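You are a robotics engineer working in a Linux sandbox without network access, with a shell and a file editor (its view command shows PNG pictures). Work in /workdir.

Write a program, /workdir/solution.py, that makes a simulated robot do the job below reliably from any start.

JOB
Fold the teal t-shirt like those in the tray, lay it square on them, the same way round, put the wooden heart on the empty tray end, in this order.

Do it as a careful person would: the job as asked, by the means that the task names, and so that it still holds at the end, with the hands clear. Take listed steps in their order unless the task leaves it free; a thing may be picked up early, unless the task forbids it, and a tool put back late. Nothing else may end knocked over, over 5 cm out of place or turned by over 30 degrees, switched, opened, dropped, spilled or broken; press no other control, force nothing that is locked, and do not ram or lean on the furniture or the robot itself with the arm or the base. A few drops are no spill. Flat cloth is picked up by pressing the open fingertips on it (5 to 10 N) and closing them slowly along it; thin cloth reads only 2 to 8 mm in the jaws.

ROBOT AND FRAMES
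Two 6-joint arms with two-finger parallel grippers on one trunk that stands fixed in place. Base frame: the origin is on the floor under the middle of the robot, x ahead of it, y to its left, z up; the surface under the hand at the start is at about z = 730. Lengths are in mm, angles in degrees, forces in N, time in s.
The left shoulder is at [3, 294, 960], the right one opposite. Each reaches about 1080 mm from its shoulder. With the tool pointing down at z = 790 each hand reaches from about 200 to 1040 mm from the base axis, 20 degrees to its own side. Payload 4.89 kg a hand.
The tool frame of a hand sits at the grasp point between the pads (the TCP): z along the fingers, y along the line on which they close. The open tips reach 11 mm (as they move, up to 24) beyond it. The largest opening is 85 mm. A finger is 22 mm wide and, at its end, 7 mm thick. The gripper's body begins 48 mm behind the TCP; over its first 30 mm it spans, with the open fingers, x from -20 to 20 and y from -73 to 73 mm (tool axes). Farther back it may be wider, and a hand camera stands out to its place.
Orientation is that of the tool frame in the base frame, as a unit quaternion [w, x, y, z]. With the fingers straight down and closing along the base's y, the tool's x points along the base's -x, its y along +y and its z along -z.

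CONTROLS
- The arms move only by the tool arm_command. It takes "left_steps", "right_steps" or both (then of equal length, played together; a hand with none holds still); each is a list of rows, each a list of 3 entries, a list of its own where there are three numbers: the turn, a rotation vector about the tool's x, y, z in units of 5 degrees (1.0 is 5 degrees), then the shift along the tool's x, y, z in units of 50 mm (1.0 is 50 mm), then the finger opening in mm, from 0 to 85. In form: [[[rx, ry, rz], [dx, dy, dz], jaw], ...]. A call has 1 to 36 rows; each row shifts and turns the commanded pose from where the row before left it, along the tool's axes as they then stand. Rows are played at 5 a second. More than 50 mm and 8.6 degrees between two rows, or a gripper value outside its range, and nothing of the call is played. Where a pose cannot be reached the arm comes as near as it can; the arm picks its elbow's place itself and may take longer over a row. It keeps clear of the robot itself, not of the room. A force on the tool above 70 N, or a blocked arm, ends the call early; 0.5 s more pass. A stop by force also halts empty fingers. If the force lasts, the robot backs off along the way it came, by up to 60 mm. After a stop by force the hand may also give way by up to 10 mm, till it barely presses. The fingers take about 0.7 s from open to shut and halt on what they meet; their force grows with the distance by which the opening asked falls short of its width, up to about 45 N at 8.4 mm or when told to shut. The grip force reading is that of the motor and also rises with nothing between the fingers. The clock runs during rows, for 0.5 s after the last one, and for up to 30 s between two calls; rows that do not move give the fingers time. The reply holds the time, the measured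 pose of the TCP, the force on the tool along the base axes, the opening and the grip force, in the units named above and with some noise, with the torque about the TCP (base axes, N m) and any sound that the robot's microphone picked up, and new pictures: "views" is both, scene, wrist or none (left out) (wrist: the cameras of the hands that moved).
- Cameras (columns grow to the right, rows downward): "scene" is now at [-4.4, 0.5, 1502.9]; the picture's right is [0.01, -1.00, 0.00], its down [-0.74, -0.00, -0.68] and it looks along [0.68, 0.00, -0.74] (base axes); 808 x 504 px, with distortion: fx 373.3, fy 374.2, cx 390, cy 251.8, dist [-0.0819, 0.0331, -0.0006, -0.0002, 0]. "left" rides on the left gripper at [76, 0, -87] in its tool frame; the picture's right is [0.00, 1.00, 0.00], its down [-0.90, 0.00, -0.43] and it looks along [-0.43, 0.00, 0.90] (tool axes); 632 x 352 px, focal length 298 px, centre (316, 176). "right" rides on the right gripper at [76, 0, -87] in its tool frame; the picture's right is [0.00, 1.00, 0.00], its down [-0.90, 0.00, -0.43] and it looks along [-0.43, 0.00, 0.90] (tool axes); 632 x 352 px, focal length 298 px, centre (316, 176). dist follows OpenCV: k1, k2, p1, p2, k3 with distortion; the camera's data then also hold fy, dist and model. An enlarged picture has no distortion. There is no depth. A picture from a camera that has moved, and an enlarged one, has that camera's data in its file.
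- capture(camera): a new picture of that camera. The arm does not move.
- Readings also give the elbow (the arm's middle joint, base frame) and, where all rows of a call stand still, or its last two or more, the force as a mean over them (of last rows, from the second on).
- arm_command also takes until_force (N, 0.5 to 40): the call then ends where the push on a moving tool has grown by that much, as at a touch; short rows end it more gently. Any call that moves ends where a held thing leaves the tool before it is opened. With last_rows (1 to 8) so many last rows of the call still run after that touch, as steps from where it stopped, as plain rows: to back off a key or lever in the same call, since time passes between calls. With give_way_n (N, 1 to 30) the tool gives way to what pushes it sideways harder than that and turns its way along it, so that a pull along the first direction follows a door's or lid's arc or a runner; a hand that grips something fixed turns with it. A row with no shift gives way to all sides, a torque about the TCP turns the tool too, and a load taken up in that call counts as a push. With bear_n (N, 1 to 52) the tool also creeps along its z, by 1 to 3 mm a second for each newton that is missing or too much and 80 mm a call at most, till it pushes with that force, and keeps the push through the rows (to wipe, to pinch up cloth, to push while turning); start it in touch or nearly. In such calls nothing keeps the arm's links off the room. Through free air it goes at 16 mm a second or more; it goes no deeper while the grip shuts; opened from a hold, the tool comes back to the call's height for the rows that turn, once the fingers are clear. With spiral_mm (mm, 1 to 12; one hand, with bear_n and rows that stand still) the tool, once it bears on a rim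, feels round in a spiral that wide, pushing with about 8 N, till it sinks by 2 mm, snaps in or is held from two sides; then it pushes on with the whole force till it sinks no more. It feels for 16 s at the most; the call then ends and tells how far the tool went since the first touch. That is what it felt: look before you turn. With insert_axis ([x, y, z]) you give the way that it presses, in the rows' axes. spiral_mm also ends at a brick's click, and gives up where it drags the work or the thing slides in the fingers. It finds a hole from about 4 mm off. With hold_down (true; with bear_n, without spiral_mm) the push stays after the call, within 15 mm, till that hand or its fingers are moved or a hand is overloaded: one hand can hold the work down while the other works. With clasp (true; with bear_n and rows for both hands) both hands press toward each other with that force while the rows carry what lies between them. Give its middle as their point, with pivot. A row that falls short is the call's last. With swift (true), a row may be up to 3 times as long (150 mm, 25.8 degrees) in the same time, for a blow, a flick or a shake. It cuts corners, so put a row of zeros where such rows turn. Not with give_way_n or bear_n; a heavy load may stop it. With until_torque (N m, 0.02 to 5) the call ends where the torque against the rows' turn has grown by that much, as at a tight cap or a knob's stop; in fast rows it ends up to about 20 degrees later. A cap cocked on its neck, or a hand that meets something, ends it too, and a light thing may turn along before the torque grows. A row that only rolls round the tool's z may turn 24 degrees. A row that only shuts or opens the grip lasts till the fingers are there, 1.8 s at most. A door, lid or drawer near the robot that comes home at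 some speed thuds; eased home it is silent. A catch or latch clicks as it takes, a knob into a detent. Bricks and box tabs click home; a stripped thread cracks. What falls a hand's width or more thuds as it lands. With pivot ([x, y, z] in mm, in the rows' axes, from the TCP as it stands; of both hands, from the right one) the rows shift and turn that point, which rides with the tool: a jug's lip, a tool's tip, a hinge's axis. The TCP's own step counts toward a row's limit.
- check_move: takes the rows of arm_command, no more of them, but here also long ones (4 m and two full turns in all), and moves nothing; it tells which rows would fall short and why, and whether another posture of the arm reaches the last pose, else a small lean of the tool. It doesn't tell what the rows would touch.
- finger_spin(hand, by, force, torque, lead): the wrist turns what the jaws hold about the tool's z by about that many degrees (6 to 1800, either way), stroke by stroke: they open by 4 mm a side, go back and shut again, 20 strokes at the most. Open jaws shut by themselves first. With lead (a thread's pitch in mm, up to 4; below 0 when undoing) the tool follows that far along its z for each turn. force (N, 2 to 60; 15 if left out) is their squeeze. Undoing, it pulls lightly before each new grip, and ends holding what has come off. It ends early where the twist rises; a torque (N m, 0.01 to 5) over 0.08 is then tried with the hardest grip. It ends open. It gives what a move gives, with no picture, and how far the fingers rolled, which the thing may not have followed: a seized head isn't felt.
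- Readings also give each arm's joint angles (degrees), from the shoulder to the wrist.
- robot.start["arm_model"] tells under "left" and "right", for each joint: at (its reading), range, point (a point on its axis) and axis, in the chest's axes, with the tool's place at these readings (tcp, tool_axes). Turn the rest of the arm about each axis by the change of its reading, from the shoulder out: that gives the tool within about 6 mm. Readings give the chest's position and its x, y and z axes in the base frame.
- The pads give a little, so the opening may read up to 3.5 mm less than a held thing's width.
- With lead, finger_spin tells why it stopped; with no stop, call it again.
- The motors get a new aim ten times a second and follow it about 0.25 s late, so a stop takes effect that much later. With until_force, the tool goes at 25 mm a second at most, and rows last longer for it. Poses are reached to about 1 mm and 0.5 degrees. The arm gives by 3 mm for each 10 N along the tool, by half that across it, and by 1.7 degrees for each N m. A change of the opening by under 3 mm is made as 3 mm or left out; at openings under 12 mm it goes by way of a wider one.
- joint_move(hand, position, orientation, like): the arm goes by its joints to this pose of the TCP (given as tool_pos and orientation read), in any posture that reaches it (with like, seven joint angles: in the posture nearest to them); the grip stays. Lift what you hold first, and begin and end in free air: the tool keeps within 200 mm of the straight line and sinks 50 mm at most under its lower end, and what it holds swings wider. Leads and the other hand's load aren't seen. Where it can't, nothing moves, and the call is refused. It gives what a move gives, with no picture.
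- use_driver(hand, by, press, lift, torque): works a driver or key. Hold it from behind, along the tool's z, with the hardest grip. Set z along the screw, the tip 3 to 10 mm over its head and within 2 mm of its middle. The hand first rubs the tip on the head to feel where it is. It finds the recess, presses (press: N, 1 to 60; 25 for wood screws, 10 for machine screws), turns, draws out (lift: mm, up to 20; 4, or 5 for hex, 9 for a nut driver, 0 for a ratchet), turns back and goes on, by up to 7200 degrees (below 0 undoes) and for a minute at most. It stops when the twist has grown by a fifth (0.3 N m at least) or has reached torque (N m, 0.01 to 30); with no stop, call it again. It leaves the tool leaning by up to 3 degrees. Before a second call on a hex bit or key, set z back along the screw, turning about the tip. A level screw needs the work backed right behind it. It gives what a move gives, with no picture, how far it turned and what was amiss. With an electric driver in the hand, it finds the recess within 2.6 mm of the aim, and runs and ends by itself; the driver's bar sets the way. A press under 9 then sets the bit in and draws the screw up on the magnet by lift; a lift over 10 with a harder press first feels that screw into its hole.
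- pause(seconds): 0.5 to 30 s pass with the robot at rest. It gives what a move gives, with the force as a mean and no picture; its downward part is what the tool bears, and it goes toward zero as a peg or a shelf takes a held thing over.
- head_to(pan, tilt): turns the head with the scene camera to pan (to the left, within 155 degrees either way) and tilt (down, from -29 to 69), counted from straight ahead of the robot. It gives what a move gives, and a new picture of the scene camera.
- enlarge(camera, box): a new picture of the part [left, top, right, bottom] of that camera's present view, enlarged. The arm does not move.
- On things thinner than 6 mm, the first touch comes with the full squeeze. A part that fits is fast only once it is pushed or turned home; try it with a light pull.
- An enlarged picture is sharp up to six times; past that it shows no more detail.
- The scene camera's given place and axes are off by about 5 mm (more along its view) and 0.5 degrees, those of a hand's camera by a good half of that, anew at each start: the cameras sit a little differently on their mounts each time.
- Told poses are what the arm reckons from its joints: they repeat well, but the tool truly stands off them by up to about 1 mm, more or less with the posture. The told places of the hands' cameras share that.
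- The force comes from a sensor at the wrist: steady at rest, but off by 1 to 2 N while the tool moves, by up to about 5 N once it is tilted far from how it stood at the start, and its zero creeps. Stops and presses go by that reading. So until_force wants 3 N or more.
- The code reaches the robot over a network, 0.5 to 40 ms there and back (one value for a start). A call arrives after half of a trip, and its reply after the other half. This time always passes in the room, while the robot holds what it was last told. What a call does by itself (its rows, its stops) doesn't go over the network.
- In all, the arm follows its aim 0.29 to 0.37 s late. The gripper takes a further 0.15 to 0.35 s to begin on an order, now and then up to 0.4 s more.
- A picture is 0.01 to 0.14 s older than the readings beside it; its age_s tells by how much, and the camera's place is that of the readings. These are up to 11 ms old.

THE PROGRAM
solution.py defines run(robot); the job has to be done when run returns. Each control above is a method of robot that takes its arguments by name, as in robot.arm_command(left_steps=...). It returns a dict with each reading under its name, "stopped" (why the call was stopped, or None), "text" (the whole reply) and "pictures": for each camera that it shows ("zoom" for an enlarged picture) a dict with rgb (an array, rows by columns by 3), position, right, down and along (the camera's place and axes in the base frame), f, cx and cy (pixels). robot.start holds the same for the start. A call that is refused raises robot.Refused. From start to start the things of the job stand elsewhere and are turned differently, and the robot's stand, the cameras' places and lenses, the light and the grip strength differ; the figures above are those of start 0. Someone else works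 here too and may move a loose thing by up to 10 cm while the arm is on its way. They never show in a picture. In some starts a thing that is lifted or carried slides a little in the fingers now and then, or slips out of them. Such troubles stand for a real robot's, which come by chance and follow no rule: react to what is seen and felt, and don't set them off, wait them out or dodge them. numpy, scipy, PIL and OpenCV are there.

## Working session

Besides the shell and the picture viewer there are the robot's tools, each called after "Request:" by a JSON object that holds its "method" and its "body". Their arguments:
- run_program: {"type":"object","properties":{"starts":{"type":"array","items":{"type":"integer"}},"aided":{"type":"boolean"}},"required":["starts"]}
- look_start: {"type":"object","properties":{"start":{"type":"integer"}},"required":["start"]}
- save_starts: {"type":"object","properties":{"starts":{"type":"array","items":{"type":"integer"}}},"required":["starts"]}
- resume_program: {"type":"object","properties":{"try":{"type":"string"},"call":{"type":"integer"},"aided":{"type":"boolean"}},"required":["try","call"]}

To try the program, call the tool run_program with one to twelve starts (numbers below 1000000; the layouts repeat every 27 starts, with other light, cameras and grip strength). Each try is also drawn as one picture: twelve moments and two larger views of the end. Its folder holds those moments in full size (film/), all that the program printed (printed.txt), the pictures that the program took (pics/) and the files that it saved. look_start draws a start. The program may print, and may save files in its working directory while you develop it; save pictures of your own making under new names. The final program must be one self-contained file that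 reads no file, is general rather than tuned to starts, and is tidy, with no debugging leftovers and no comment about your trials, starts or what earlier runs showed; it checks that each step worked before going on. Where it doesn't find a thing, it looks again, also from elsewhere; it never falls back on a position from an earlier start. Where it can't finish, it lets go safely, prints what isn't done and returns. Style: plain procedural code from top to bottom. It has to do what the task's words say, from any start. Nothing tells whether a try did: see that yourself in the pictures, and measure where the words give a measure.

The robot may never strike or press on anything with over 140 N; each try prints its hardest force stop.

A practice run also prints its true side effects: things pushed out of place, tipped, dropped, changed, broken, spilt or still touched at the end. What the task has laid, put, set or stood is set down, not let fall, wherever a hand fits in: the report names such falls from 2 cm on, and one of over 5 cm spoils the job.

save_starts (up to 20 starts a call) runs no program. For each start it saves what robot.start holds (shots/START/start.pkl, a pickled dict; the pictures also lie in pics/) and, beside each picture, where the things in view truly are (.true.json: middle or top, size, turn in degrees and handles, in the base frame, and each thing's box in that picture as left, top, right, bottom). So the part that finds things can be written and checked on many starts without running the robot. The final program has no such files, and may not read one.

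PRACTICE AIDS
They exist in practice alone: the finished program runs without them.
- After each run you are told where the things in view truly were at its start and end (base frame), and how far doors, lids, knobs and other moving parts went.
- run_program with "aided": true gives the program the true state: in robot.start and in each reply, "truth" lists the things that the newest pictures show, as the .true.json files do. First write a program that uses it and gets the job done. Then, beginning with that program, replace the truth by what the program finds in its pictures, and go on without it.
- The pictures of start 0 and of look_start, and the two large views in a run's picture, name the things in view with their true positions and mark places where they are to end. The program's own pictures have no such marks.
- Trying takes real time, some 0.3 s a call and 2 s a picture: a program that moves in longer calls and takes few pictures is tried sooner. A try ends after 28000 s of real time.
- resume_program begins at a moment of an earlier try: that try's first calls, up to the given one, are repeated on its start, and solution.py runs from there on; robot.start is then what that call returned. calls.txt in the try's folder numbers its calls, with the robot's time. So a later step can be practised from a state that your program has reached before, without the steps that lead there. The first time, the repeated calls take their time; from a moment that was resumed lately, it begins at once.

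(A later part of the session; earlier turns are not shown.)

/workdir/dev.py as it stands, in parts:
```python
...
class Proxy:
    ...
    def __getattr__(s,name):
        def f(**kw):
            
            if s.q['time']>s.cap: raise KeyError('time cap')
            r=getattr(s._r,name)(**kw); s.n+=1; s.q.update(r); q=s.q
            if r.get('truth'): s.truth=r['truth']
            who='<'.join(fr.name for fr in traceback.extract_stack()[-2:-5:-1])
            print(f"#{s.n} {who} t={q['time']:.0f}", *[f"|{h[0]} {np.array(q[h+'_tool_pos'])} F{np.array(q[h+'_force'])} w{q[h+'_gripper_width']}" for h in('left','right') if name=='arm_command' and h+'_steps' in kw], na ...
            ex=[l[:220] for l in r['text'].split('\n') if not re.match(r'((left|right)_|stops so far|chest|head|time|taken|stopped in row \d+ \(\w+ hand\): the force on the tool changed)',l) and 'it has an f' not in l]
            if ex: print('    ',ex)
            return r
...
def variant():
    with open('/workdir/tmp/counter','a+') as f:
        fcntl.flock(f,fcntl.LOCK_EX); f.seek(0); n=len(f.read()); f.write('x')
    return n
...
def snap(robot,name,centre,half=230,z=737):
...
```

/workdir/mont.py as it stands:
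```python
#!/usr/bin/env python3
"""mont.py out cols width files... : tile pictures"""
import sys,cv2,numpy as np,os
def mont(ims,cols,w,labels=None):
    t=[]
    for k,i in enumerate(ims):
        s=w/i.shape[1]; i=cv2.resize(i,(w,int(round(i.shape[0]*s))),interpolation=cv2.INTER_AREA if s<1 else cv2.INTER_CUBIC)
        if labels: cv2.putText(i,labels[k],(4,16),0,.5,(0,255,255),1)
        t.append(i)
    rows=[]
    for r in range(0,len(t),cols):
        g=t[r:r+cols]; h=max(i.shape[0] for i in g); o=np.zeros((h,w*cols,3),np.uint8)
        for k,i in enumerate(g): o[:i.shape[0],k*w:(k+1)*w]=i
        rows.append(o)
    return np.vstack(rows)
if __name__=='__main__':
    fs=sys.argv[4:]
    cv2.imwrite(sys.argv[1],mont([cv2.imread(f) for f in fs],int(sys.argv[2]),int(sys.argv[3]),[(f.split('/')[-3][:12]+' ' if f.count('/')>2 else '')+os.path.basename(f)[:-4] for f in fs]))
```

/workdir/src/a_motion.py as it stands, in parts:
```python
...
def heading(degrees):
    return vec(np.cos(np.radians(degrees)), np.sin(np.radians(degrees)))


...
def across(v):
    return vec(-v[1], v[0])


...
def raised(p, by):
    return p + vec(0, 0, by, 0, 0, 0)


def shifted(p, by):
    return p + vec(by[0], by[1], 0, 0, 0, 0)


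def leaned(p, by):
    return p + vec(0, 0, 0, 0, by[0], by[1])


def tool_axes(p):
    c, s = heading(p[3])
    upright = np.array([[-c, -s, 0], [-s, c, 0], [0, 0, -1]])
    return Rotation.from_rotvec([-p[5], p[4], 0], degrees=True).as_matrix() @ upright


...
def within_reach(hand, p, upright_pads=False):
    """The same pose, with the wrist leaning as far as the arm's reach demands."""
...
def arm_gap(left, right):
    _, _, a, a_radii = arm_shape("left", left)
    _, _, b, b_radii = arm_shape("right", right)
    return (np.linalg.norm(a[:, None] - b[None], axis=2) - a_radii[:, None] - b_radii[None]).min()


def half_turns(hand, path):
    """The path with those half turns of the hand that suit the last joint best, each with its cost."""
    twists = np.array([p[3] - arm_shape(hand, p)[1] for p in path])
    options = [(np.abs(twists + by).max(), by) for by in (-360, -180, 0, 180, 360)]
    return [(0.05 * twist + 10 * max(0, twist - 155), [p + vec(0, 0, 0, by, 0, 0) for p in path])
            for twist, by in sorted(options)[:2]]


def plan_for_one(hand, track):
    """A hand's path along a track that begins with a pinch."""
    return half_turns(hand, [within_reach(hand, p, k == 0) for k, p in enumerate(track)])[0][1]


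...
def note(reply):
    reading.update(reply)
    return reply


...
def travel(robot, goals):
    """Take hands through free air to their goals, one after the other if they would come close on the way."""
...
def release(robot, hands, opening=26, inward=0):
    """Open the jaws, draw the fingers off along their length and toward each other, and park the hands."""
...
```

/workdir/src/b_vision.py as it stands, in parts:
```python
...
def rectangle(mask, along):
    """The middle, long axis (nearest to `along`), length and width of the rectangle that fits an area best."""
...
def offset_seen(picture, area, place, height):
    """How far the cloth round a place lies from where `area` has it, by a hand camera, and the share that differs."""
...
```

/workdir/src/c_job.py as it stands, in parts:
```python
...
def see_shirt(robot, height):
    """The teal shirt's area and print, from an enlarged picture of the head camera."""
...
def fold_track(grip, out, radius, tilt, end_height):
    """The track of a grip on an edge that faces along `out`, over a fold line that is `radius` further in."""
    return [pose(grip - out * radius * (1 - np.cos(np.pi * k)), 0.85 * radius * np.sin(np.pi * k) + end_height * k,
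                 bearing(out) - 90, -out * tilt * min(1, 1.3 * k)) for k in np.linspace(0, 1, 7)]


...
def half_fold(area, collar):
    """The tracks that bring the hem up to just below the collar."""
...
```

View /workdir/tmp/m.png

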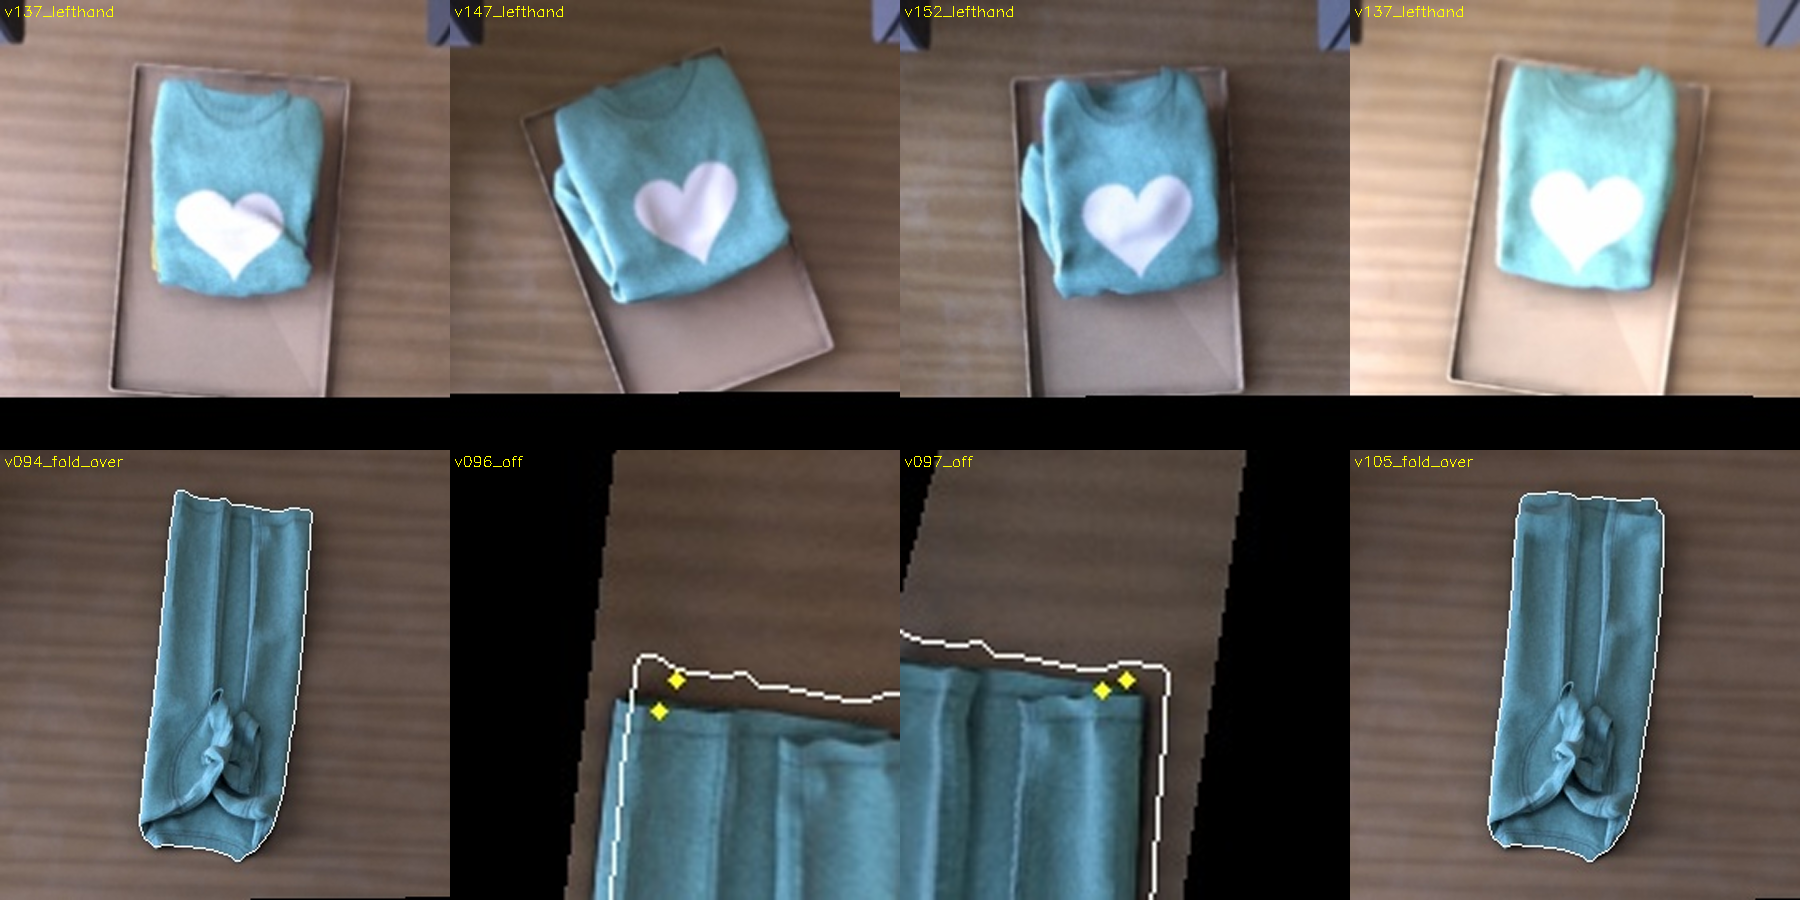

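```bash
cd /workdir; sed -i "s/r'((left|right)_|stops so far/r'((left|right)(_| joints allow)|stops so far/" dev.py; grep -E "^#9[0-3] |BENCH" runs/015_start1/log.txt | cut -c1-250; cat > tmp/t10.py <<'EOF'
exec(open('/workdir/tmp/t6.py').read().split('L={')[0])
for x,y,ang in((790,-80,174),(790,-200,174),(860,-40,174),(790,170,189),(790,0,174),(600,-50,174)):
    a=heading(ang)
    for half in(60,66):
        R=[]
        for sp in(0,6,12,18,24):
            tr=[fold_track(vec(x,y)-k*half*across(a),-a,195 if x>700 else 90,35,28) for k in(1,-1)]
            best=-99
            P=[[within_reach(h,leaned(p,-k*sp*across(a)),i==0) for i,p in enumerate(t)] for h,t,k in zip(SIDE,tr,(1,-1))]
            g=[(min(map(arm_gap,u[1],v[1])),arm_gap(u[1][0],v[1][0]),u[0]+v[0]) for u in half_turns('left',P[0]) for v in half_turns('right',P[1])]
            g=max(g,key=lambda t:t[0]-t[2]); R.append('%.0f/%.0f(%.0f)'%g)
        print(x,y,half,*R)
EOF
python3 tmp/t10.py
```

```text
  BENCH {'near': np.float64(196.0), 'right': np.float64(-484.0), 'tray': (array([661., 402.]), array([ 1., -0.])), 'left': np.float64(237.58867883525244), 'middle': array([574., -52.]), 'collar': array([-1.,  0.])}
#90 go<release<fold_over t=148 |l [ 480. -108.  811.] F[ 0.  1. -0.] w26.3 |r [773. -96. 805.] F[-2. -1.  1.] w25.5  
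#91 go<park<release t=149 |l [ 480. -108.  879.] F[0. 1. 0.] w26.3 |r [774. -96. 878.] F[-2. -1.  1.] w25.5  
#92 go<travel<park t=151 |l [ 331.  499. 1076.] F[ 0. -0. -0.] w26.3 |r [ 332. -502. 1074.] F[0. 0. 0.] w25.5  
#93 search<see_shirt<_ t=151 capture 
790 -80 60 -28/-28(7) -2/-0(8) 24/28(8) 39/57(8) 58/86(8)
790 -80 66 -16/-16(7) 10/12(8) 33/40(8) 48/69(8) 67/98(8)
790 -200 60 -29/-4(8) -10/9(8) 12/28(8) 33/57(8) 55/86(8)
790 -200 66 -20/3(8) 0/16(8) 22/40(8) 43/69(8) 65/98(8)
860 -40 60 -28/-28(7) -2/-0(8) 24/28(8) 52/57(8) 79/86(8)
860 -40 66 -16/-16(7) 10/12(8) 36/40(8) 64/69(8) 91/98(8)
790 170 60 -34/-19(7) -15/-0(8) 6/28(8) 25/57(8) 46/86(8)
790 170 66 -23/-11(7) -4/12(8) 15/40(8) 35/69(8) 57/98(8)
790 0 60 -28/-28(7) -2/-0(8) 20/28(8) 41/57(8) 64/86(8)
790 0 66 -16/-16(7) 10/12(8) 30/40(8) 51/69(8) 75/98(8)
600 -50 60 -28/-28(7) -2/-0(7) 24/28(7) 52/57(8) 70/86(8)
600 -50 66 -16/-16(7) 10/12(7) 36/40(7) 60/69(8) 79/98(8)
```

```bash
cd /workdir; : > tmp/counter; cat > devextra.py <<'EOF'
V=[dict(bite=28,op=40,n=8,rows=4,stay=1,dip=0),
   dict(bite=42,op=56,n=8,rows=8,stay=1,dip=0),
   dict(bite=42,op=56,n=12,rows=8,stay=1,dip=7),
   dict(bite=28,op=46,n=8,rows=8,stay=0,dip=0),
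   dict(bite=22,op=56,n=10,rows=8,stay=0,dip=0),
   dict(bite=28,op=40,n=14,rows=8,stay=1,dip=0)]
def _run(robot):
    global BITE
    k=variant(); v=V[k%len(V)]; print('VARIANT',k,v); BITE=v['bite']
    note(robot.start); jaws.update(left=26,right=26)
    bench.update(near=196,right=-484,tray=(vec(661,402),heading(-13)),left=237,middle=vec(574,-52),collar=heading(174))
    area,_=see_shirt(robot,9); tracks,out=half_fold(area,heading(174))
    tracks.sort(key=lambda t:-t[0][1]); paths={}
    for h,t in zip(SIDE,tracks):
        away=across(out)*SIDE[h]
        paths[h]=plan_for_one(h,[leaned(p,away*(13 if i==0 else 18)+out*v['dip']*(i==0)) for i,p in enumerate(t)])
    op=v['op']; sweep=out*(op/2-2)*v['stay']
    starts={h:raised(shifted(p[0],sweep),0.2*np.linalg.norm(p[0][4:])) for h,p in paths.items()}
    jaws.update(left=op,right=op); travel(robot,{h:raised(p,130) for h,p in starts.items()}); O={}
    for h,p in starts.items():
        O[h],_=offset_seen(robot.capture(camera=h)['pictures'][h],area,p[:2],9); starts[h]=shifted(p,O[h])
    go(robot,{h:[raised(p,39),raised(p,11)] for h,p in starts.items()})
    note(robot.arm_command(**{h+'_steps':[[[0,0,0],[0,0,0],op]]*2 for h in SIDE},bear_n=v['n'],views='none'))
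    n=v['rows']; steps={}
    for h,p in starts.items():
        follow=tool_axes(p).T@vec(*-sweep,0)/n/50
        steps[h+'_steps']=[[[0,0,0],(follow*(i>1)).tolist(),op*max(0,1-i/n)] for i in range(n+2)]; jaws[h]=0
    note(robot.arm_command(**steps,bear_n=v['n'],views='none'))
    P={h:[shifted(p,O[h]) for p in path] for h,path in paths.items()}
    go(robot,{h:p[1:3] for h,p in P.items()},step=30)
    snap(robot,'up',vec(700,-70),170,800)
    go(robot,{h:p[3:] for h,p in P.items()},step=30)
    release(robot,list(SIDE)); area,_=see_shirt(robot,15); rectangle(area,heading(174))
EOF
```

```text
(no output)
```

Request:
{"method": "resume_program", "body": {"try": "015_start1", "call": 92}}

```text
start 1: the program ran to its end; ended at 152 s after 2 calls; force stops 0; side effects: none; picture: runs/016_start1/film.png
truly, at the start (base frame, mm): teal t-shirt middle [632.0, -300.0, 763.0], its own corners (two of the hem, then the upper outer ends) [[564.0, -233.0, 732.0], [741.0, -245.0, 735.0], [700.0, -308.0, 731.0], [610.0, -299.0, 731.0]], the middle of its top edge [692.0, -329.0, 732.0], 18% lying open; wooden heart middle [789.0, -288.0, 739.0], turned -173.0 degrees; empty tray end top [527.0, 434.0, 734.0], turned -103.0 degrees; folded purple t-shirt middle [696.0, 390.0, 765.0], turned -102.0 degrees
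truly, at the end (base frame, mm): teal t-shirt middle [565.0, -66.0, 739.0], its own corners (two of the hem, then the upper outer ends) [[795.0, -67.0, 743.0], [775.0, -107.0, 742.0], [435.0, -84.0, 751.0], [470.0, -43.0, 756.0]], the middle of its top edge [372.0, -32.0, 732.0], 50% lying open; wooden heart middle [897.0, -423.0, 739.0], turned -173.0 degrees; empty tray end top [527.0, 434.0, 734.0], turned -103.0 degrees
truly, parts that move: ceiling light switch rocker turns from -7 (shut) to 7 (open) degrees: -7 at the start, -7 to -7 on the way, -7 at the end
EXC IndexError('list index out of range')
```

```bash
cd /workdir; cat runs/016_start1/log.txt | cut -c1-200; grep -n "who=" devsol.py
```

```text
VARIANT 0 {'bite': 28, 'op': 40, 'n': 8, 'rows': 4, 'stay': 1, 'dip': 0}
#1 search<see_shirt<_ t=151 capture 
#2 see_shirt<_<<lambda> t=151 enlarge 
Traceback (most recent call last):
  File "/workdir/dev.py", line 33, in g
    try: f(Proxy(robot))
         ~^^^^^^^^^^^^^^
  File "<string>", line 53, in run
  File "<string>", line 12, in _run
  File "<string>", line 7, in <lambda>
  File "<string>", line 17, in _
IndexError: list index out of range
real 2.5031373500823975
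17:    who=[fr.name for fr in traceback.extract_stack() if 'src' in fr.filename][-1]
```

```bash
cd /workdir; sed -i "17s/who=\[fr.name/who=(['exp']+[fr.name/; 17s/fr.filename\]\[-1\]/fr.filename])[-1]/" devsol.py; sed -n 17p devsol.py; : > tmp/counter
```

```text
    who=(['exp']+[fr.name for fr in traceback.extract_stack() if 'src' in fr.filename])[-1]
```

Request:
{"method": "resume_program", "body": {"try": "015_start1", "call": 92}}

```text
start 1: the program ran to its end; ended at 171 s after 18 calls; force stops 0; side effects: none; picture: runs/017_start1/film.png
truly, at the start (base frame, mm): teal t-shirt middle [632.0, -300.0, 763.0], its own corners (two of the hem, then the upper outer ends) [[564.0, -233.0, 732.0], [741.0, -245.0, 735.0], [700.0, -308.0, 731.0], [610.0, -299.0, 731.0]], the middle of its top edge [692.0, -329.0, 732.0], 18% lying open; wooden heart middle [789.0, -288.0, 739.0], turned -173.0 degrees; empty tray end top [527.0, 434.0, 734.0], turned -103.0 degrees; folded purple t-shirt middle [696.0, 390.0, 765.0], turned -102.0 degrees
truly, at the end (base frame, mm): teal t-shirt middle [478.0, -56.0, 745.0], its own corners (two of the hem, then the upper outer ends) [[356.0, -12.0, 732.0], [377.0, -65.0, 734.0], [439.0, -81.0, 747.0], [474.0, -43.0, 749.0]], the middle of its top edge [379.0, -31.0, 732.0], 26% lying open; wooden heart middle [897.0, -423.0, 739.0], turned -173.0 degrees; empty tray end top [527.0, 434.0, 734.0], turned -103.0 degrees
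```

Request:
{"method": "resume_program", "body": {"try": "015_start1", "call": 92}}

```text
start 1: the program ran to its end; ended at 172 s after 18 calls; force stops 0; side effects: none; picture: runs/018_start1/film.png
truly, at the start (base frame, mm): teal t-shirt middle [632.0, -300.0, 763.0], its own corners (two of the hem, then the upper outer ends) [[564.0, -233.0, 732.0], [741.0, -245.0, 735.0], [700.0, -308.0, 731.0], [610.0, -299.0, 731.0]], the middle of its top edge [692.0, -329.0, 732.0], 18% lying open; wooden heart middle [789.0, -288.0, 739.0], turned -173.0 degrees; empty tray end top [527.0, 434.0, 734.0], turned -103.0 degrees; folded purple t-shirt middle [696.0, 390.0, 765.0], turned -102.0 degrees
truly, at the end (base frame, mm): teal t-shirt middle [472.0, -54.0, 744.0], its own corners (two of the hem, then the upper outer ends) [[347.0, -5.0, 732.0], [361.0, -66.0, 733.0], [437.0, -83.0, 747.0], [471.0, -42.0, 749.0]], the middle of its top edge [376.0, -31.0, 732.0], 26% lying open; wooden heart middle [897.0, -423.0, 739.0], turned -173.0 degrees; empty tray end top [527.0, 434.0, 734.0], turned -103.0 degrees
```

Request:
{"method": "resume_program", "body": {"try": "015_start1", "call": 92}}

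```text
start 1: the program ran to its end; ended at 172 s after 18 calls; force stops 0; side effects: none; picture: runs/019_start1/film.png
truly, at the start (base frame, mm): teal t-shirt middle [632.0, -300.0, 763.0], its own corners (two of the hem, then the upper outer ends) [[564.0, -233.0, 732.0], [741.0, -245.0, 735.0], [700.0, -308.0, 731.0], [610.0, -299.0, 731.0]], the middle of its top edge [692.0, -329.0, 732.0], 18% lying open; wooden heart middle [789.0, -288.0, 739.0], turned -173.0 degrees; empty tray end top [527.0, 434.0, 734.0], turned -103.0 degrees; folded purple t-shirt middle [696.0, 390.0, 765.0], turned -102.0 degrees
truly, at the end (base frame, mm): teal t-shirt middle [470.0, -55.0, 744.0], its own corners (two of the hem, then the upper outer ends) [[343.0, -12.0, 732.0], [357.0, -62.0, 732.0], [436.0, -82.0, 746.0], [471.0, -43.0, 749.0]], the middle of its top edge [376.0, -31.0, 732.0], 26% lying open; wooden heart middle [897.0, -423.0, 739.0], turned -173.0 degrees; empty tray end top [527.0, 434.0, 734.0], turned -103.0 degrees
```

Request:
{"method": "resume_program", "body": {"try": "015_start1", "call": 92}}

```text
start 1: the program ran to its end; ended at 179 s after 18 calls; force stops 0; side effects: none; picture: runs/020_start1/film.png
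truly, at the start (base frame, mm): teal t-shirt middle [632.0, -300.0, 763.0], its own corners (two of the hem, then the upper outer ends) [[564.0, -233.0, 732.0], [741.0, -245.0, 735.0], [700.0, -308.0, 731.0], [610.0, -299.0, 731.0]], the middle of its top edge [692.0, -329.0, 732.0], 18% lying open; wooden heart middle [789.0, -288.0, 739.0], turned -173.0 degrees; empty tray end top [527.0, 434.0, 734.0], turned -103.0 degrees; folded purple t-shirt middle [696.0, 390.0, 765.0], turned -102.0 degrees
truly, at the end (base frame, mm): teal t-shirt middle [471.0, -54.0, 744.0], its own corners (two of the hem, then the upper outer ends) [[333.0, -13.0, 732.0], [348.0, -64.0, 732.0], [446.0, -81.0, 747.0], [481.0, -41.0, 748.0]], the middle of its top edge [387.0, -29.0, 732.0], 27% lying open; wooden heart middle [897.0, -423.0, 739.0], turned -173.0 degrees; empty tray end top [527.0, 434.0, 734.0], turned -103.0 degrees
```

Request:
{"method": "resume_program", "body": {"try": "015_start1", "call": 92}}

```text
start 1: the program ran to its end; ended at 180 s after 18 calls; force stops 0; side effects: none; picture: runs/021_start1/film.png
truly, at the start (base frame, mm): teal t-shirt middle [632.0, -300.0, 763.0], its own corners (two of the hem, then the upper outer ends) [[564.0, -233.0, 732.0], [741.0, -245.0, 735.0], [700.0, -308.0, 731.0], [610.0, -299.0, 731.0]], the middle of its top edge [692.0, -329.0, 732.0], 18% lying open; wooden heart middle [789.0, -288.0, 739.0], turned -173.0 degrees; empty tray end top [527.0, 434.0, 734.0], turned -103.0 degrees; folded purple t-shirt middle [696.0, 390.0, 765.0], turned -102.0 degrees
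truly, at the end (base frame, mm): teal t-shirt middle [476.0, -51.0, 744.0], its own corners (two of the hem, then the upper outer ends) [[338.0, -3.0, 732.0], [352.0, -61.0, 732.0], [449.0, -80.0, 747.0], [486.0, -40.0, 748.0]], the middle of its top edge [392.0, -27.0, 732.0], 27% lying open; wooden heart middle [897.0, -423.0, 739.0], turned -173.0 degrees; empty tray end top [527.0, 434.0, 734.0], turned -103.0 degrees
```

Request:
{"method": "resume_program", "body": {"try": "015_start1", "call": 92}}

```text
start 1: the program ran to its end; ended at 175 s after 18 calls; force stops 0; side effects: none; picture: runs/022_start1/film.png
truly, at the start (base frame, mm): teal t-shirt middle [632.0, -300.0, 763.0], its own corners (two of the hem, then the upper outer ends) [[564.0, -233.0, 732.0], [741.0, -245.0, 735.0], [700.0, -308.0, 731.0], [610.0, -299.0, 731.0]], the middle of its top edge [692.0, -329.0, 732.0], 18% lying open; wooden heart middle [789.0, -288.0, 739.0], turned -173.0 degrees; empty tray end top [527.0, 434.0, 734.0], turned -103.0 degrees; folded purple t-shirt middle [696.0, 390.0, 765.0], turned -102.0 degrees
truly, at the end (base frame, mm): teal t-shirt middle [476.0, -55.0, 745.0], its own corners (two of the hem, then the upper outer ends) [[360.0, -12.0, 732.0], [369.0, -61.0, 736.0], [438.0, -83.0, 747.0], [473.0, -44.0, 748.0]], the middle of its top edge [377.0, -32.0, 732.0], 25% lying open; wooden heart middle [897.0, -423.0, 739.0], turned -173.0 degrees; empty tray end top [527.0, 434.0, 734.0], turned -103.0 degrees
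```

```bash
cd /workdir; for r in 017 018 019 020 021 022; do d=runs/${r}_start1; grep -E "VARIANT|^#(7|8|9) |RECT|Trouble" $d/log.txt | cut -c1-140 | grep -v " 43. x"; done; python3 mont.py tmp/m.png 6 300 runs/0{17,18,19,20,21,22}_start1/v*_up.png $(for r in 017 018 019 020 021 022; do ls runs/${r}_start1/v*_exp.jpg | tail -1; done)
```

```text
VARIANT 0 {'bite': 28, 'op': 40, 'n': 8, 'rows': 4, 'stay': 1, 'dip': 0}
#7 _run<run<g t=157 |l [793. -22. 760.] F[-0. -0. -0.] w40.3 |r [ 786. -155.  764.] F[-1. -1.  1.] w39.6  
#8 _run<run<g t=159 |l [777. -22. 759.] F[ 2. -1.  7.] w4.1 |r [ 769. -152.  760.] F[ 0. -1.  5.] w2.2  
#9 go<_run<run t=161 |l [670.  -5. 900.] F[ 0. -1. -1.] w4.1 |r [ 664. -144.  901.] F[ 0. -0.  1.] w2.2  
  RECT [477. -66.] 175.0 223 x 179 beyond [ 4. 13.]
VARIANT 1 {'bite': 42, 'op': 56, 'n': 8, 'rows': 8, 'stay': 1, 'dip': 0}
#7 _run<run<g t=157 |l [787. -24. 761.] F[ 0. -1. -0.] w56.2 |r [ 776. -155.  765.] F[-1. -1.  1.] w57.0  
#8 _run<run<g t=160 |l [764. -22. 759.] F[ 3. -2.  8.] w6.7 |r [ 752. -150.  759.] F[ 1. -1.  7.] w2.2  
#9 go<_run<run t=162 |l [658.  -6. 896.] F[ 0. -1. -1.] w6.3 |r [ 651. -143.  896.] F[-0.  0.  1.] w2.2  
  RECT [469. -63.] 174.0 224 x 178 beyond [ 2. 13.]
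VARIANT 2 {'bite': 42, 'op': 56, 'n': 12, 'rows': 8, 'stay': 1, 'dip': 7}
#7 _run<run<g t=157 |l [786. -24. 756.] F[ 0. -1. -1.] w56.2 |r [ 778. -153.  761.] F[-1. -1.  1.] w57.0  
#8 _run<run<g t=160 |l [763. -23. 758.] F[ 4. -1. 12.] w7.8 |r [ 754. -148.  758.] F[ 2. -1. 10.] w7.8  
#9 go<_run<run t=163 |l [659.  -5. 893.] F[ 0. -1. -1.] w4.1 |r [ 649. -143.  894.] F[1. 1. 1.] w4.1  
  RECT [465. -63.] 175.0 228 x 176 beyond [ 5. 11.]
VARIANT 3 {'bite': 28, 'op': 46, 'n': 8, 'rows': 8, 'stay': 0, 'dip': 0}
#7 _run<run<g t=157 |l [776. -22. 760.] F[-0. -1. -0.] w46.2 |r [ 766. -151.  764.] F[-1. -1.  1.] w45.5  
#8 _run<run<g t=167 |l [776. -24. 759.] F[-1. -2.  9.] w8.1 |r [ 766. -149.  758.] F[-2. -1.  8.] w7.0  
#9 go<_run<run t=169 |l [671.  -8. 900.] F[ 0. -1. -1.] w7.8 |r [ 660. -144.  900.] F[1. 1. 1.] w6.7  
  RECT [461. -62.] 175.0 239 x 178 beyond [ 4. 11.]
VARIANT 4 {'bite': 22, 'op': 56, 'n': 10, 'rows': 8, 'stay': 0, 'dip': 0}
#7 _run<run<g t=157 |l [781. -23. 759.] F[ 0. -1. -1.] w56.2 |r [ 771. -154.  763.] F[-0. -1.  2.] w57.0  
#8 _run<run<g t=167 |l [781. -25. 759.] F[-2. -0. 10.] w8.1 |r [ 771. -152.  759.] F[-3. -0. 10.] w8.1  
#9 go<_run<run t=170 |l [675.  -8. 900.] F[ 0. -1. -1.] w5.2 |r [ 666. -146.  901.] F[0. 0. 1.] w7.0  
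  RECT [466. -59.] 171.0 239 x 178 beyond [ 3. 14.]
VARIANT 5 {'bite': 28, 'op': 40, 'n': 14, 'rows': 8, 'stay': 1, 'dip': 0}
#7 _run<run<g t=158 |l [791. -23. 758.] F[0. 0. 4.] w40.3 |r [ 785. -154.  760.] F[-0. -0.  2.] w39.6  
#8 _run<run<g t=162 |l [776. -23. 759.] F[ 4. -0. 14.] w5.9 |r [ 770. -150.  758.] F[ 3. -2. 14.] w3.0  
#9 go<_run<run t=164 |l [669.  -4. 896.] F[ 0. -1. -1.] w5.5 |r [ 662. -143.  897.] F[0. 0. 0.] w3.0  
  RECT [477. -65.] 174.0 222 x 176 beyond [ 4. 10.]
```

View /workdir/tmp/m.png

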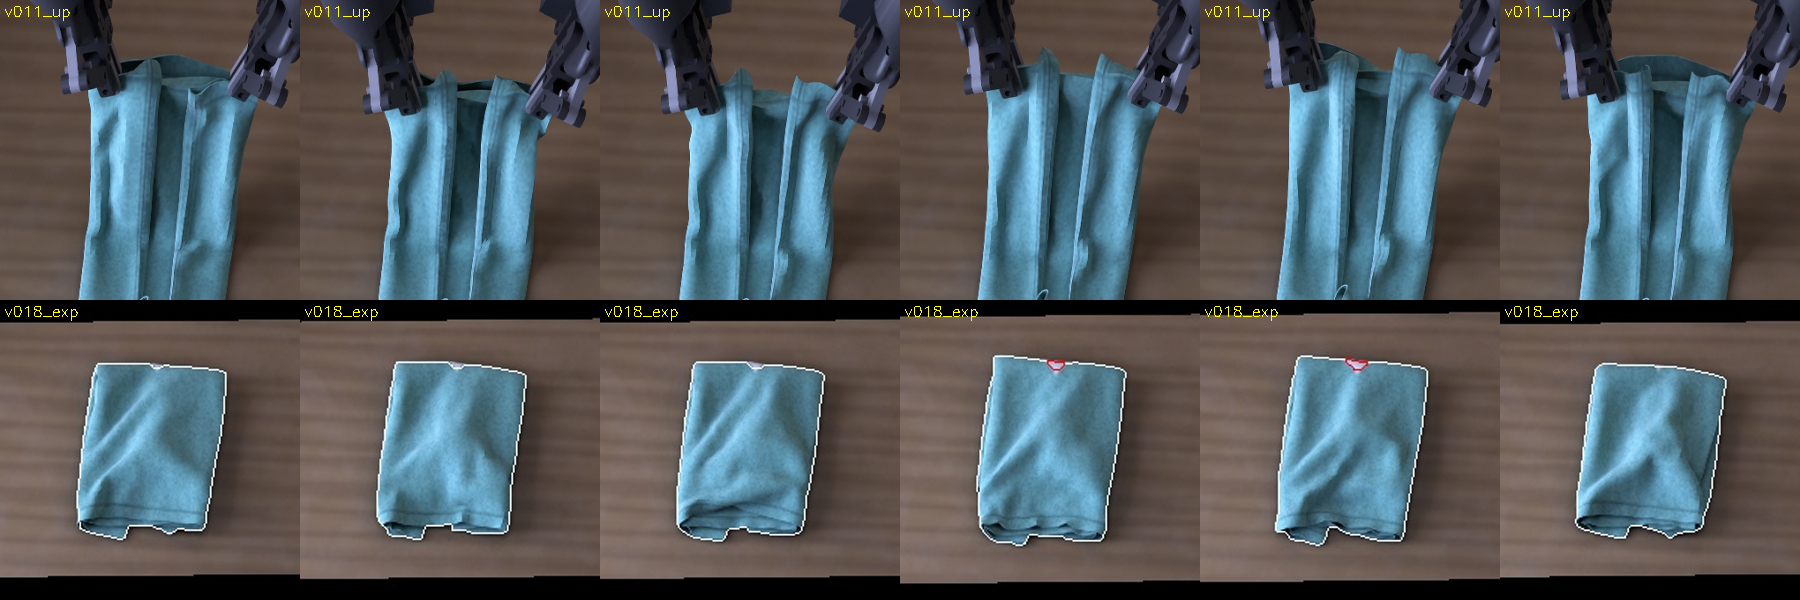

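```bash
cd /workdir; ls; wc -l src/*.py; cat src/a_motion.py
```

```text
__pycache__
dev.py
devextra.py
devsol.py
ends.py
exp.py
lib.py
mont.py
pics
rows.py
runs
seq.py
shots
solution.py
src
start0
tmp
  255 src/a_motion.py
  253 src/b_vision.py
  574 src/c_job.py
 1082 total
"""Fold the teal t-shirt, lay it on the pile in the tray, put the wooden heart on the tray's empty end.

A hand's pose is [x, y, z, yaw, lean x, lean y]: the place of the closed fingertips, the turn about the
tool's axis (0: the jaws close along the base's y) and how far the wrist leans along x and y, in degrees.
"""
import itertools

import cv2
import numpy as np
from scipy.spatial import cKDTree
from scipy.spatial.transform import Rotation

TABLE = 730.0
FINGER = 24.0
SIDE = {"left": 1, "right": -1}
OTHER = {"left": "right", "right": "left"}
SHOULDER = {"left": np.array([60.0, 420.0, 960.0]), "right": np.array([60.0, -420.0, 960.0])}
SHORTEST_REACH, LONGEST_REACH = 230.0, 795.0

reading = {}
jaws = {}
bench = {}


class Trouble(Exception):
    """A step did not work out."""


# ---------------------------------------------------------------- geometry

def vec(*values):
    return np.array(values, float)


def unit(v):
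    return v / max(np.linalg.norm(v), 1e-9)


def heading(degrees):
    return vec(np.cos(np.radians(degrees)), np.sin(np.radians(degrees)))


def bearing(v):
    return np.degrees(np.arctan2(v[1], v[0]))


def across(v):
    return vec(-v[1], v[0])


def wrap(degrees, period=360):
    return (degrees + period / 2) % period - period / 2


def pose(xy, height, yaw, lean=(0, 0)):
    return vec(xy[0], xy[1], TABLE + height, yaw, lean[0], lean[1])


def raised(p, by):
    return p + vec(0, 0, by, 0, 0, 0)


def shifted(p, by):
    return p + vec(by[0], by[1], 0, 0, 0, 0)


def leaned(p, by):
    return p + vec(0, 0, 0, 0, by[0], by[1])


def tool_axes(p):
    c, s = heading(p[3])
    upright = np.array([[-c, -s, 0], [-s, c, 0], [0, 0, -1]])
    return Rotation.from_rotvec([-p[5], p[4], 0], degrees=True).as_matrix() @ upright


def grasp_point(p):
    return p[:3] - FINGER * tool_axes(p)[:, 2]


# ---------------------------------------------------------------- the arms

def arm_shape(hand, p):
    """The arm at a pose: how far it is stretched, its azimuth, and balls (centres, radii) that fill it."""
    x, y, z = tool_axes(p).T
    tcp, base = grasp_point(p), SHOULDER[hand]
    wrist = tcp - 242 * z
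    span = wrist - base
    azimuth = bearing(span) + SIDE[hand] * np.degrees(np.arcsin(min(1, 134 / np.hypot(*span[:2]))))
    out = vec(*heading(azimuth), 0)
    normal = vec(-out[1], out[0], 0)
    inward, link = -SIDE[hand] * normal, unit(np.cross(z, normal))
    joint = wrist - 100 * link - 134 * inward
    stretch = np.linalg.norm(joint - base)
    rise = np.arctan2(joint[2] - base[2], (joint - base) @ out)
    rise += np.arccos(np.clip((425 ** 2 + stretch ** 2 - 392 ** 2) / (850 * stretch), -1, 1))
    elbow = base + 425 * (out * np.cos(rise) + vec(0, 0, np.sin(rise)))
    parts = [(base + 138 * inward, elbow + 138 * inward, 60), (elbow + 150 * inward, elbow, 62), (elbow, joint, 48),
             (joint - 20 * inward, joint + 134 * inward, 48), (wrist - 125 * link, wrist, 48),
             (wrist - 30 * z, tcp - 95 * z, 48), (tcp - 65 * z - 45 * y, tcp - 65 * z + 45 * y, 24),
             (tcp - 105 * z - 50 * x, tcp - 90 * z + 80 * x, 24), (tcp - 50 * z, tcp + 12 * z, 18)]
    centres = np.vstack([np.linspace(a, b, 7) for a, b, _ in parts])
    return stretch, azimuth, centres, np.repeat([radius for _, _, radius in parts], 7)


def within_reach(hand, p, upright_pads=False):
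    """The same pose, with the wrist leaning as far as the arm's reach demands."""
    home = unit(SHOULDER[hand][:2] - p[:2])
    if upright_pads:
        home = heading(p[3]) * np.sign(heading(p[3]) @ home)
    most = 30 if upright_pads else min(70, 42 + (p[2] - TABLE) / 8)
    for _ in range(35):
        stretch = arm_shape(hand, p)[0]
        better = leaned(p, 2 * home * ((stretch > LONGEST_REACH) * 1.0 - (stretch < SHORTEST_REACH)))
        if np.array_equal(better, p) or np.linalg.norm(better[4:]) > max(most, np.linalg.norm(p[4:])):
            break
        p = better
    return p


def reaches(hand, path):
    return max(arm_shape(hand, p)[0] for p in path) < LONGEST_REACH + 10


def arm_gap(left, right):
    _, _, a, a_radii = arm_shape("left", left)
    _, _, b, b_radii = arm_shape("right", right)
    return (np.linalg.norm(a[:, None] - b[None], axis=2) - a_radii[:, None] - b_radii[None]).min()


def half_turns(hand, path):
    """The path with those half turns of the hand that suit the last joint best, each with its cost."""
    twists = np.array([p[3] - arm_shape(hand, p)[1] for p in path])
    options = [(np.abs(twists + by).max(), by) for by in (-360, -180, 0, 180, 360)]
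    return [(0.05 * twist + 10 * max(0, twist - 155), [p + vec(0, 0, 0, by, 0, 0) for p in path])
            for twist, by in sorted(options)[:2]]


def plan_for_one(hand, track):
    """A hand's path along a track that begins with a pinch."""
    return half_turns(hand, [within_reach(hand, p, k == 0) for k, p in enumerate(track)])[0][1]


def plan_for_two(left, right):
    """Both hands' paths along tracks that begin with a pinch, and a score; above 0 the arms can do it."""
    best = -np.inf, None
    for spread in (0, 12, 24):
        options = []
        for hand, track, beside in (("left", left, right), ("right", right, left)):
            away = [heading(p[3]) * np.sign(heading(p[3]) @ (p - q)[:2]) for p, q in zip(track, beside)]
            path = [within_reach(hand, leaned(p, spread * away[k]), k == 0) for k, p in enumerate(track)]
            cost = 0.3 * np.linalg.norm(path[0][4:]) + 500 * (not reaches(hand, path))
            options.append([(cost + extra, turned) for extra, turned in half_turns(hand, path)])
        for (cost_a, a), (cost_b, b) in itertools.product(*options):
            score = min(45, *map(arm_gap, a, b)) + 20 - cost_a - cost_b
            if score > best[0]:
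                best = score, {"left": a, "right": b}
    return best


def note(reply):
    reading.update(reply)
    return reply


def pose_of(hand):
    w, x, y, z = reading[hand + "_orientation"]
    axes = Rotation.from_quat([x, y, z, w]).as_matrix()
    lean = -unit(axes[:2, 2]) * np.degrees(np.arccos(np.clip(-axes[2, 2], -1, 1)))
    upright = Rotation.from_rotvec([lean[1], -lean[0], 0], degrees=True).as_matrix() @ axes
    p = vec(*(reading[hand + "_tool_pos"] + FINGER * axes[:, 2]), bearing(upright[:2, 1]) - 90, *lean)
    azimuth = arm_shape(hand, p)[1]
    p[3] = azimuth + wrap(p[3] - azimuth)
    return p


def row(before, after, jaw):
    axes = tool_axes(before)
    turn = Rotation.from_matrix(axes.T @ tool_axes(after)).as_rotvec(degrees=True)
    shift = axes.T @ (grasp_point(after) - grasp_point(before))
    return [(turn / 5).tolist(), (shift / 50).tolist(), float(jaw)]


def go(robot, paths, step=45, swift=False, views="none", **options):
    """Move the hands together through their lists of poses, and check that they arrive."""
    step, turn = (110, 18) if swift else (step, 7.5)
    paths = {hand: [pose_of(hand)] + [within_reach(hand, p) for p in path] for hand, path in paths.items()}
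    rows = {hand: [] for hand in paths}
    for legs in zip(*[zip(path, path[1:]) for path in paths.values()]):
        count = max(max(np.linalg.norm((b - a)[:3]) / step, np.linalg.norm((b - a)[3:]) / turn) for a, b in legs)
        for hand, (a, b) in zip(paths, legs):
            poses = np.linspace(a, b, int(count) + 2)
            rows[hand] += [row(p, q, jaws[hand]) for p, q in zip(poses, poses[1:])]
    total = len(next(iter(rows.values())))
    for first in range(0, total, 36):
        steps = {hand + "_steps": rows[hand][first:first + 36] for hand in paths}
        reply = note(robot.arm_command(**steps, swift=swift, views=views if first + 36 >= total else "none", **options))
        if reply["stopped"] and "until_force" in options:
            return reply
        if reply["stopped"]:
            raise Trouble("a move was stopped: " + str(reply["stopped"]))
    for hand, path in paths.items():
        if np.linalg.norm(pose_of(hand)[:3] - path[-1][:3]) > 20:
            raise Trouble(f"the {hand} hand did not get where it was sent")
    return reply


def set_jaws(robot, hands, opening):
    jaws.update({hand: opening for hand in hands})
    return note(robot.arm_command(**{hand + "_steps": [[[0, 0, 0], [0, 0, 0], opening]] for hand in hands}, views="none"))


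def holds(hand):
    return reading[hand + "_gripper_width"] > 1.0


def travel(robot, goals):
    """Take hands through free air to their goals, one after the other if they would come close on the way."""
    def gap(order):
        here, least = {hand: pose_of(hand) for hand in SIDE}, 30
        for hands in order:
            there = {**here, **{hand: goals[hand] for hand in hands}}
            least = min(least, *map(arm_gap, *(np.linspace(here[hand], there[hand], 9)[1:-1] for hand in SIDE)))
            here = there
        return least

    for hands in max([[list(goals)]] + [[[hand] for hand in order] for order in itertools.permutations(goals)], key=gap):
        go(robot, {hand: [goals[hand]] for hand in hands}, swift=True)


def park(robot, hands=("left", "right")):
    """Lift the hands and take them out of the head camera's view of the table."""
    aside = {"left": max(500, bench.get("right", -500) + 850), "right": -500}
    goals = {hand: pose((330, aside[hand]), 320, 0) for hand in hands}
    low = {hand: pose_of(hand) for hand in hands if pose_of(hand)[2] < TABLE + 100}
    try:
        if low:
            go(robot, {hand: [raised(p, TABLE + 130 - p[2])] for hand, p in low.items()}, swift=True)
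        travel(robot, goals)
    except Trouble:
        for hand in sorted(hands, key=lambda hand: -SIDE[hand] * pose_of(hand)[1]):
            note(robot.joint_move(hand=hand, position=grasp_point(goals[hand]).tolist(), orientation=[0, 0, 1, 0],
                                  like=list(robot.start[hand + "_joint angles"])))


def release(robot, hands, opening=26, inward=0):
    """Open the jaws, draw the fingers off along their length and toward each other, and park the hands."""
    set_jaws(robot, hands, opening)
    poses = {hand: pose_of(hand) for hand in hands}
    between = np.mean([p[:2] for p in poses.values()], 0)
    clear = {hand: shifted(p, inward * unit(between - p[:2])) - vec(*(55 * tool_axes(p)[:, 2]), 0, 0, 0) for hand, p in poses.items()}
    try:
        go(robot, {hand: [p] for hand, p in clear.items()})
    finally:
        park(robot, hands)
```

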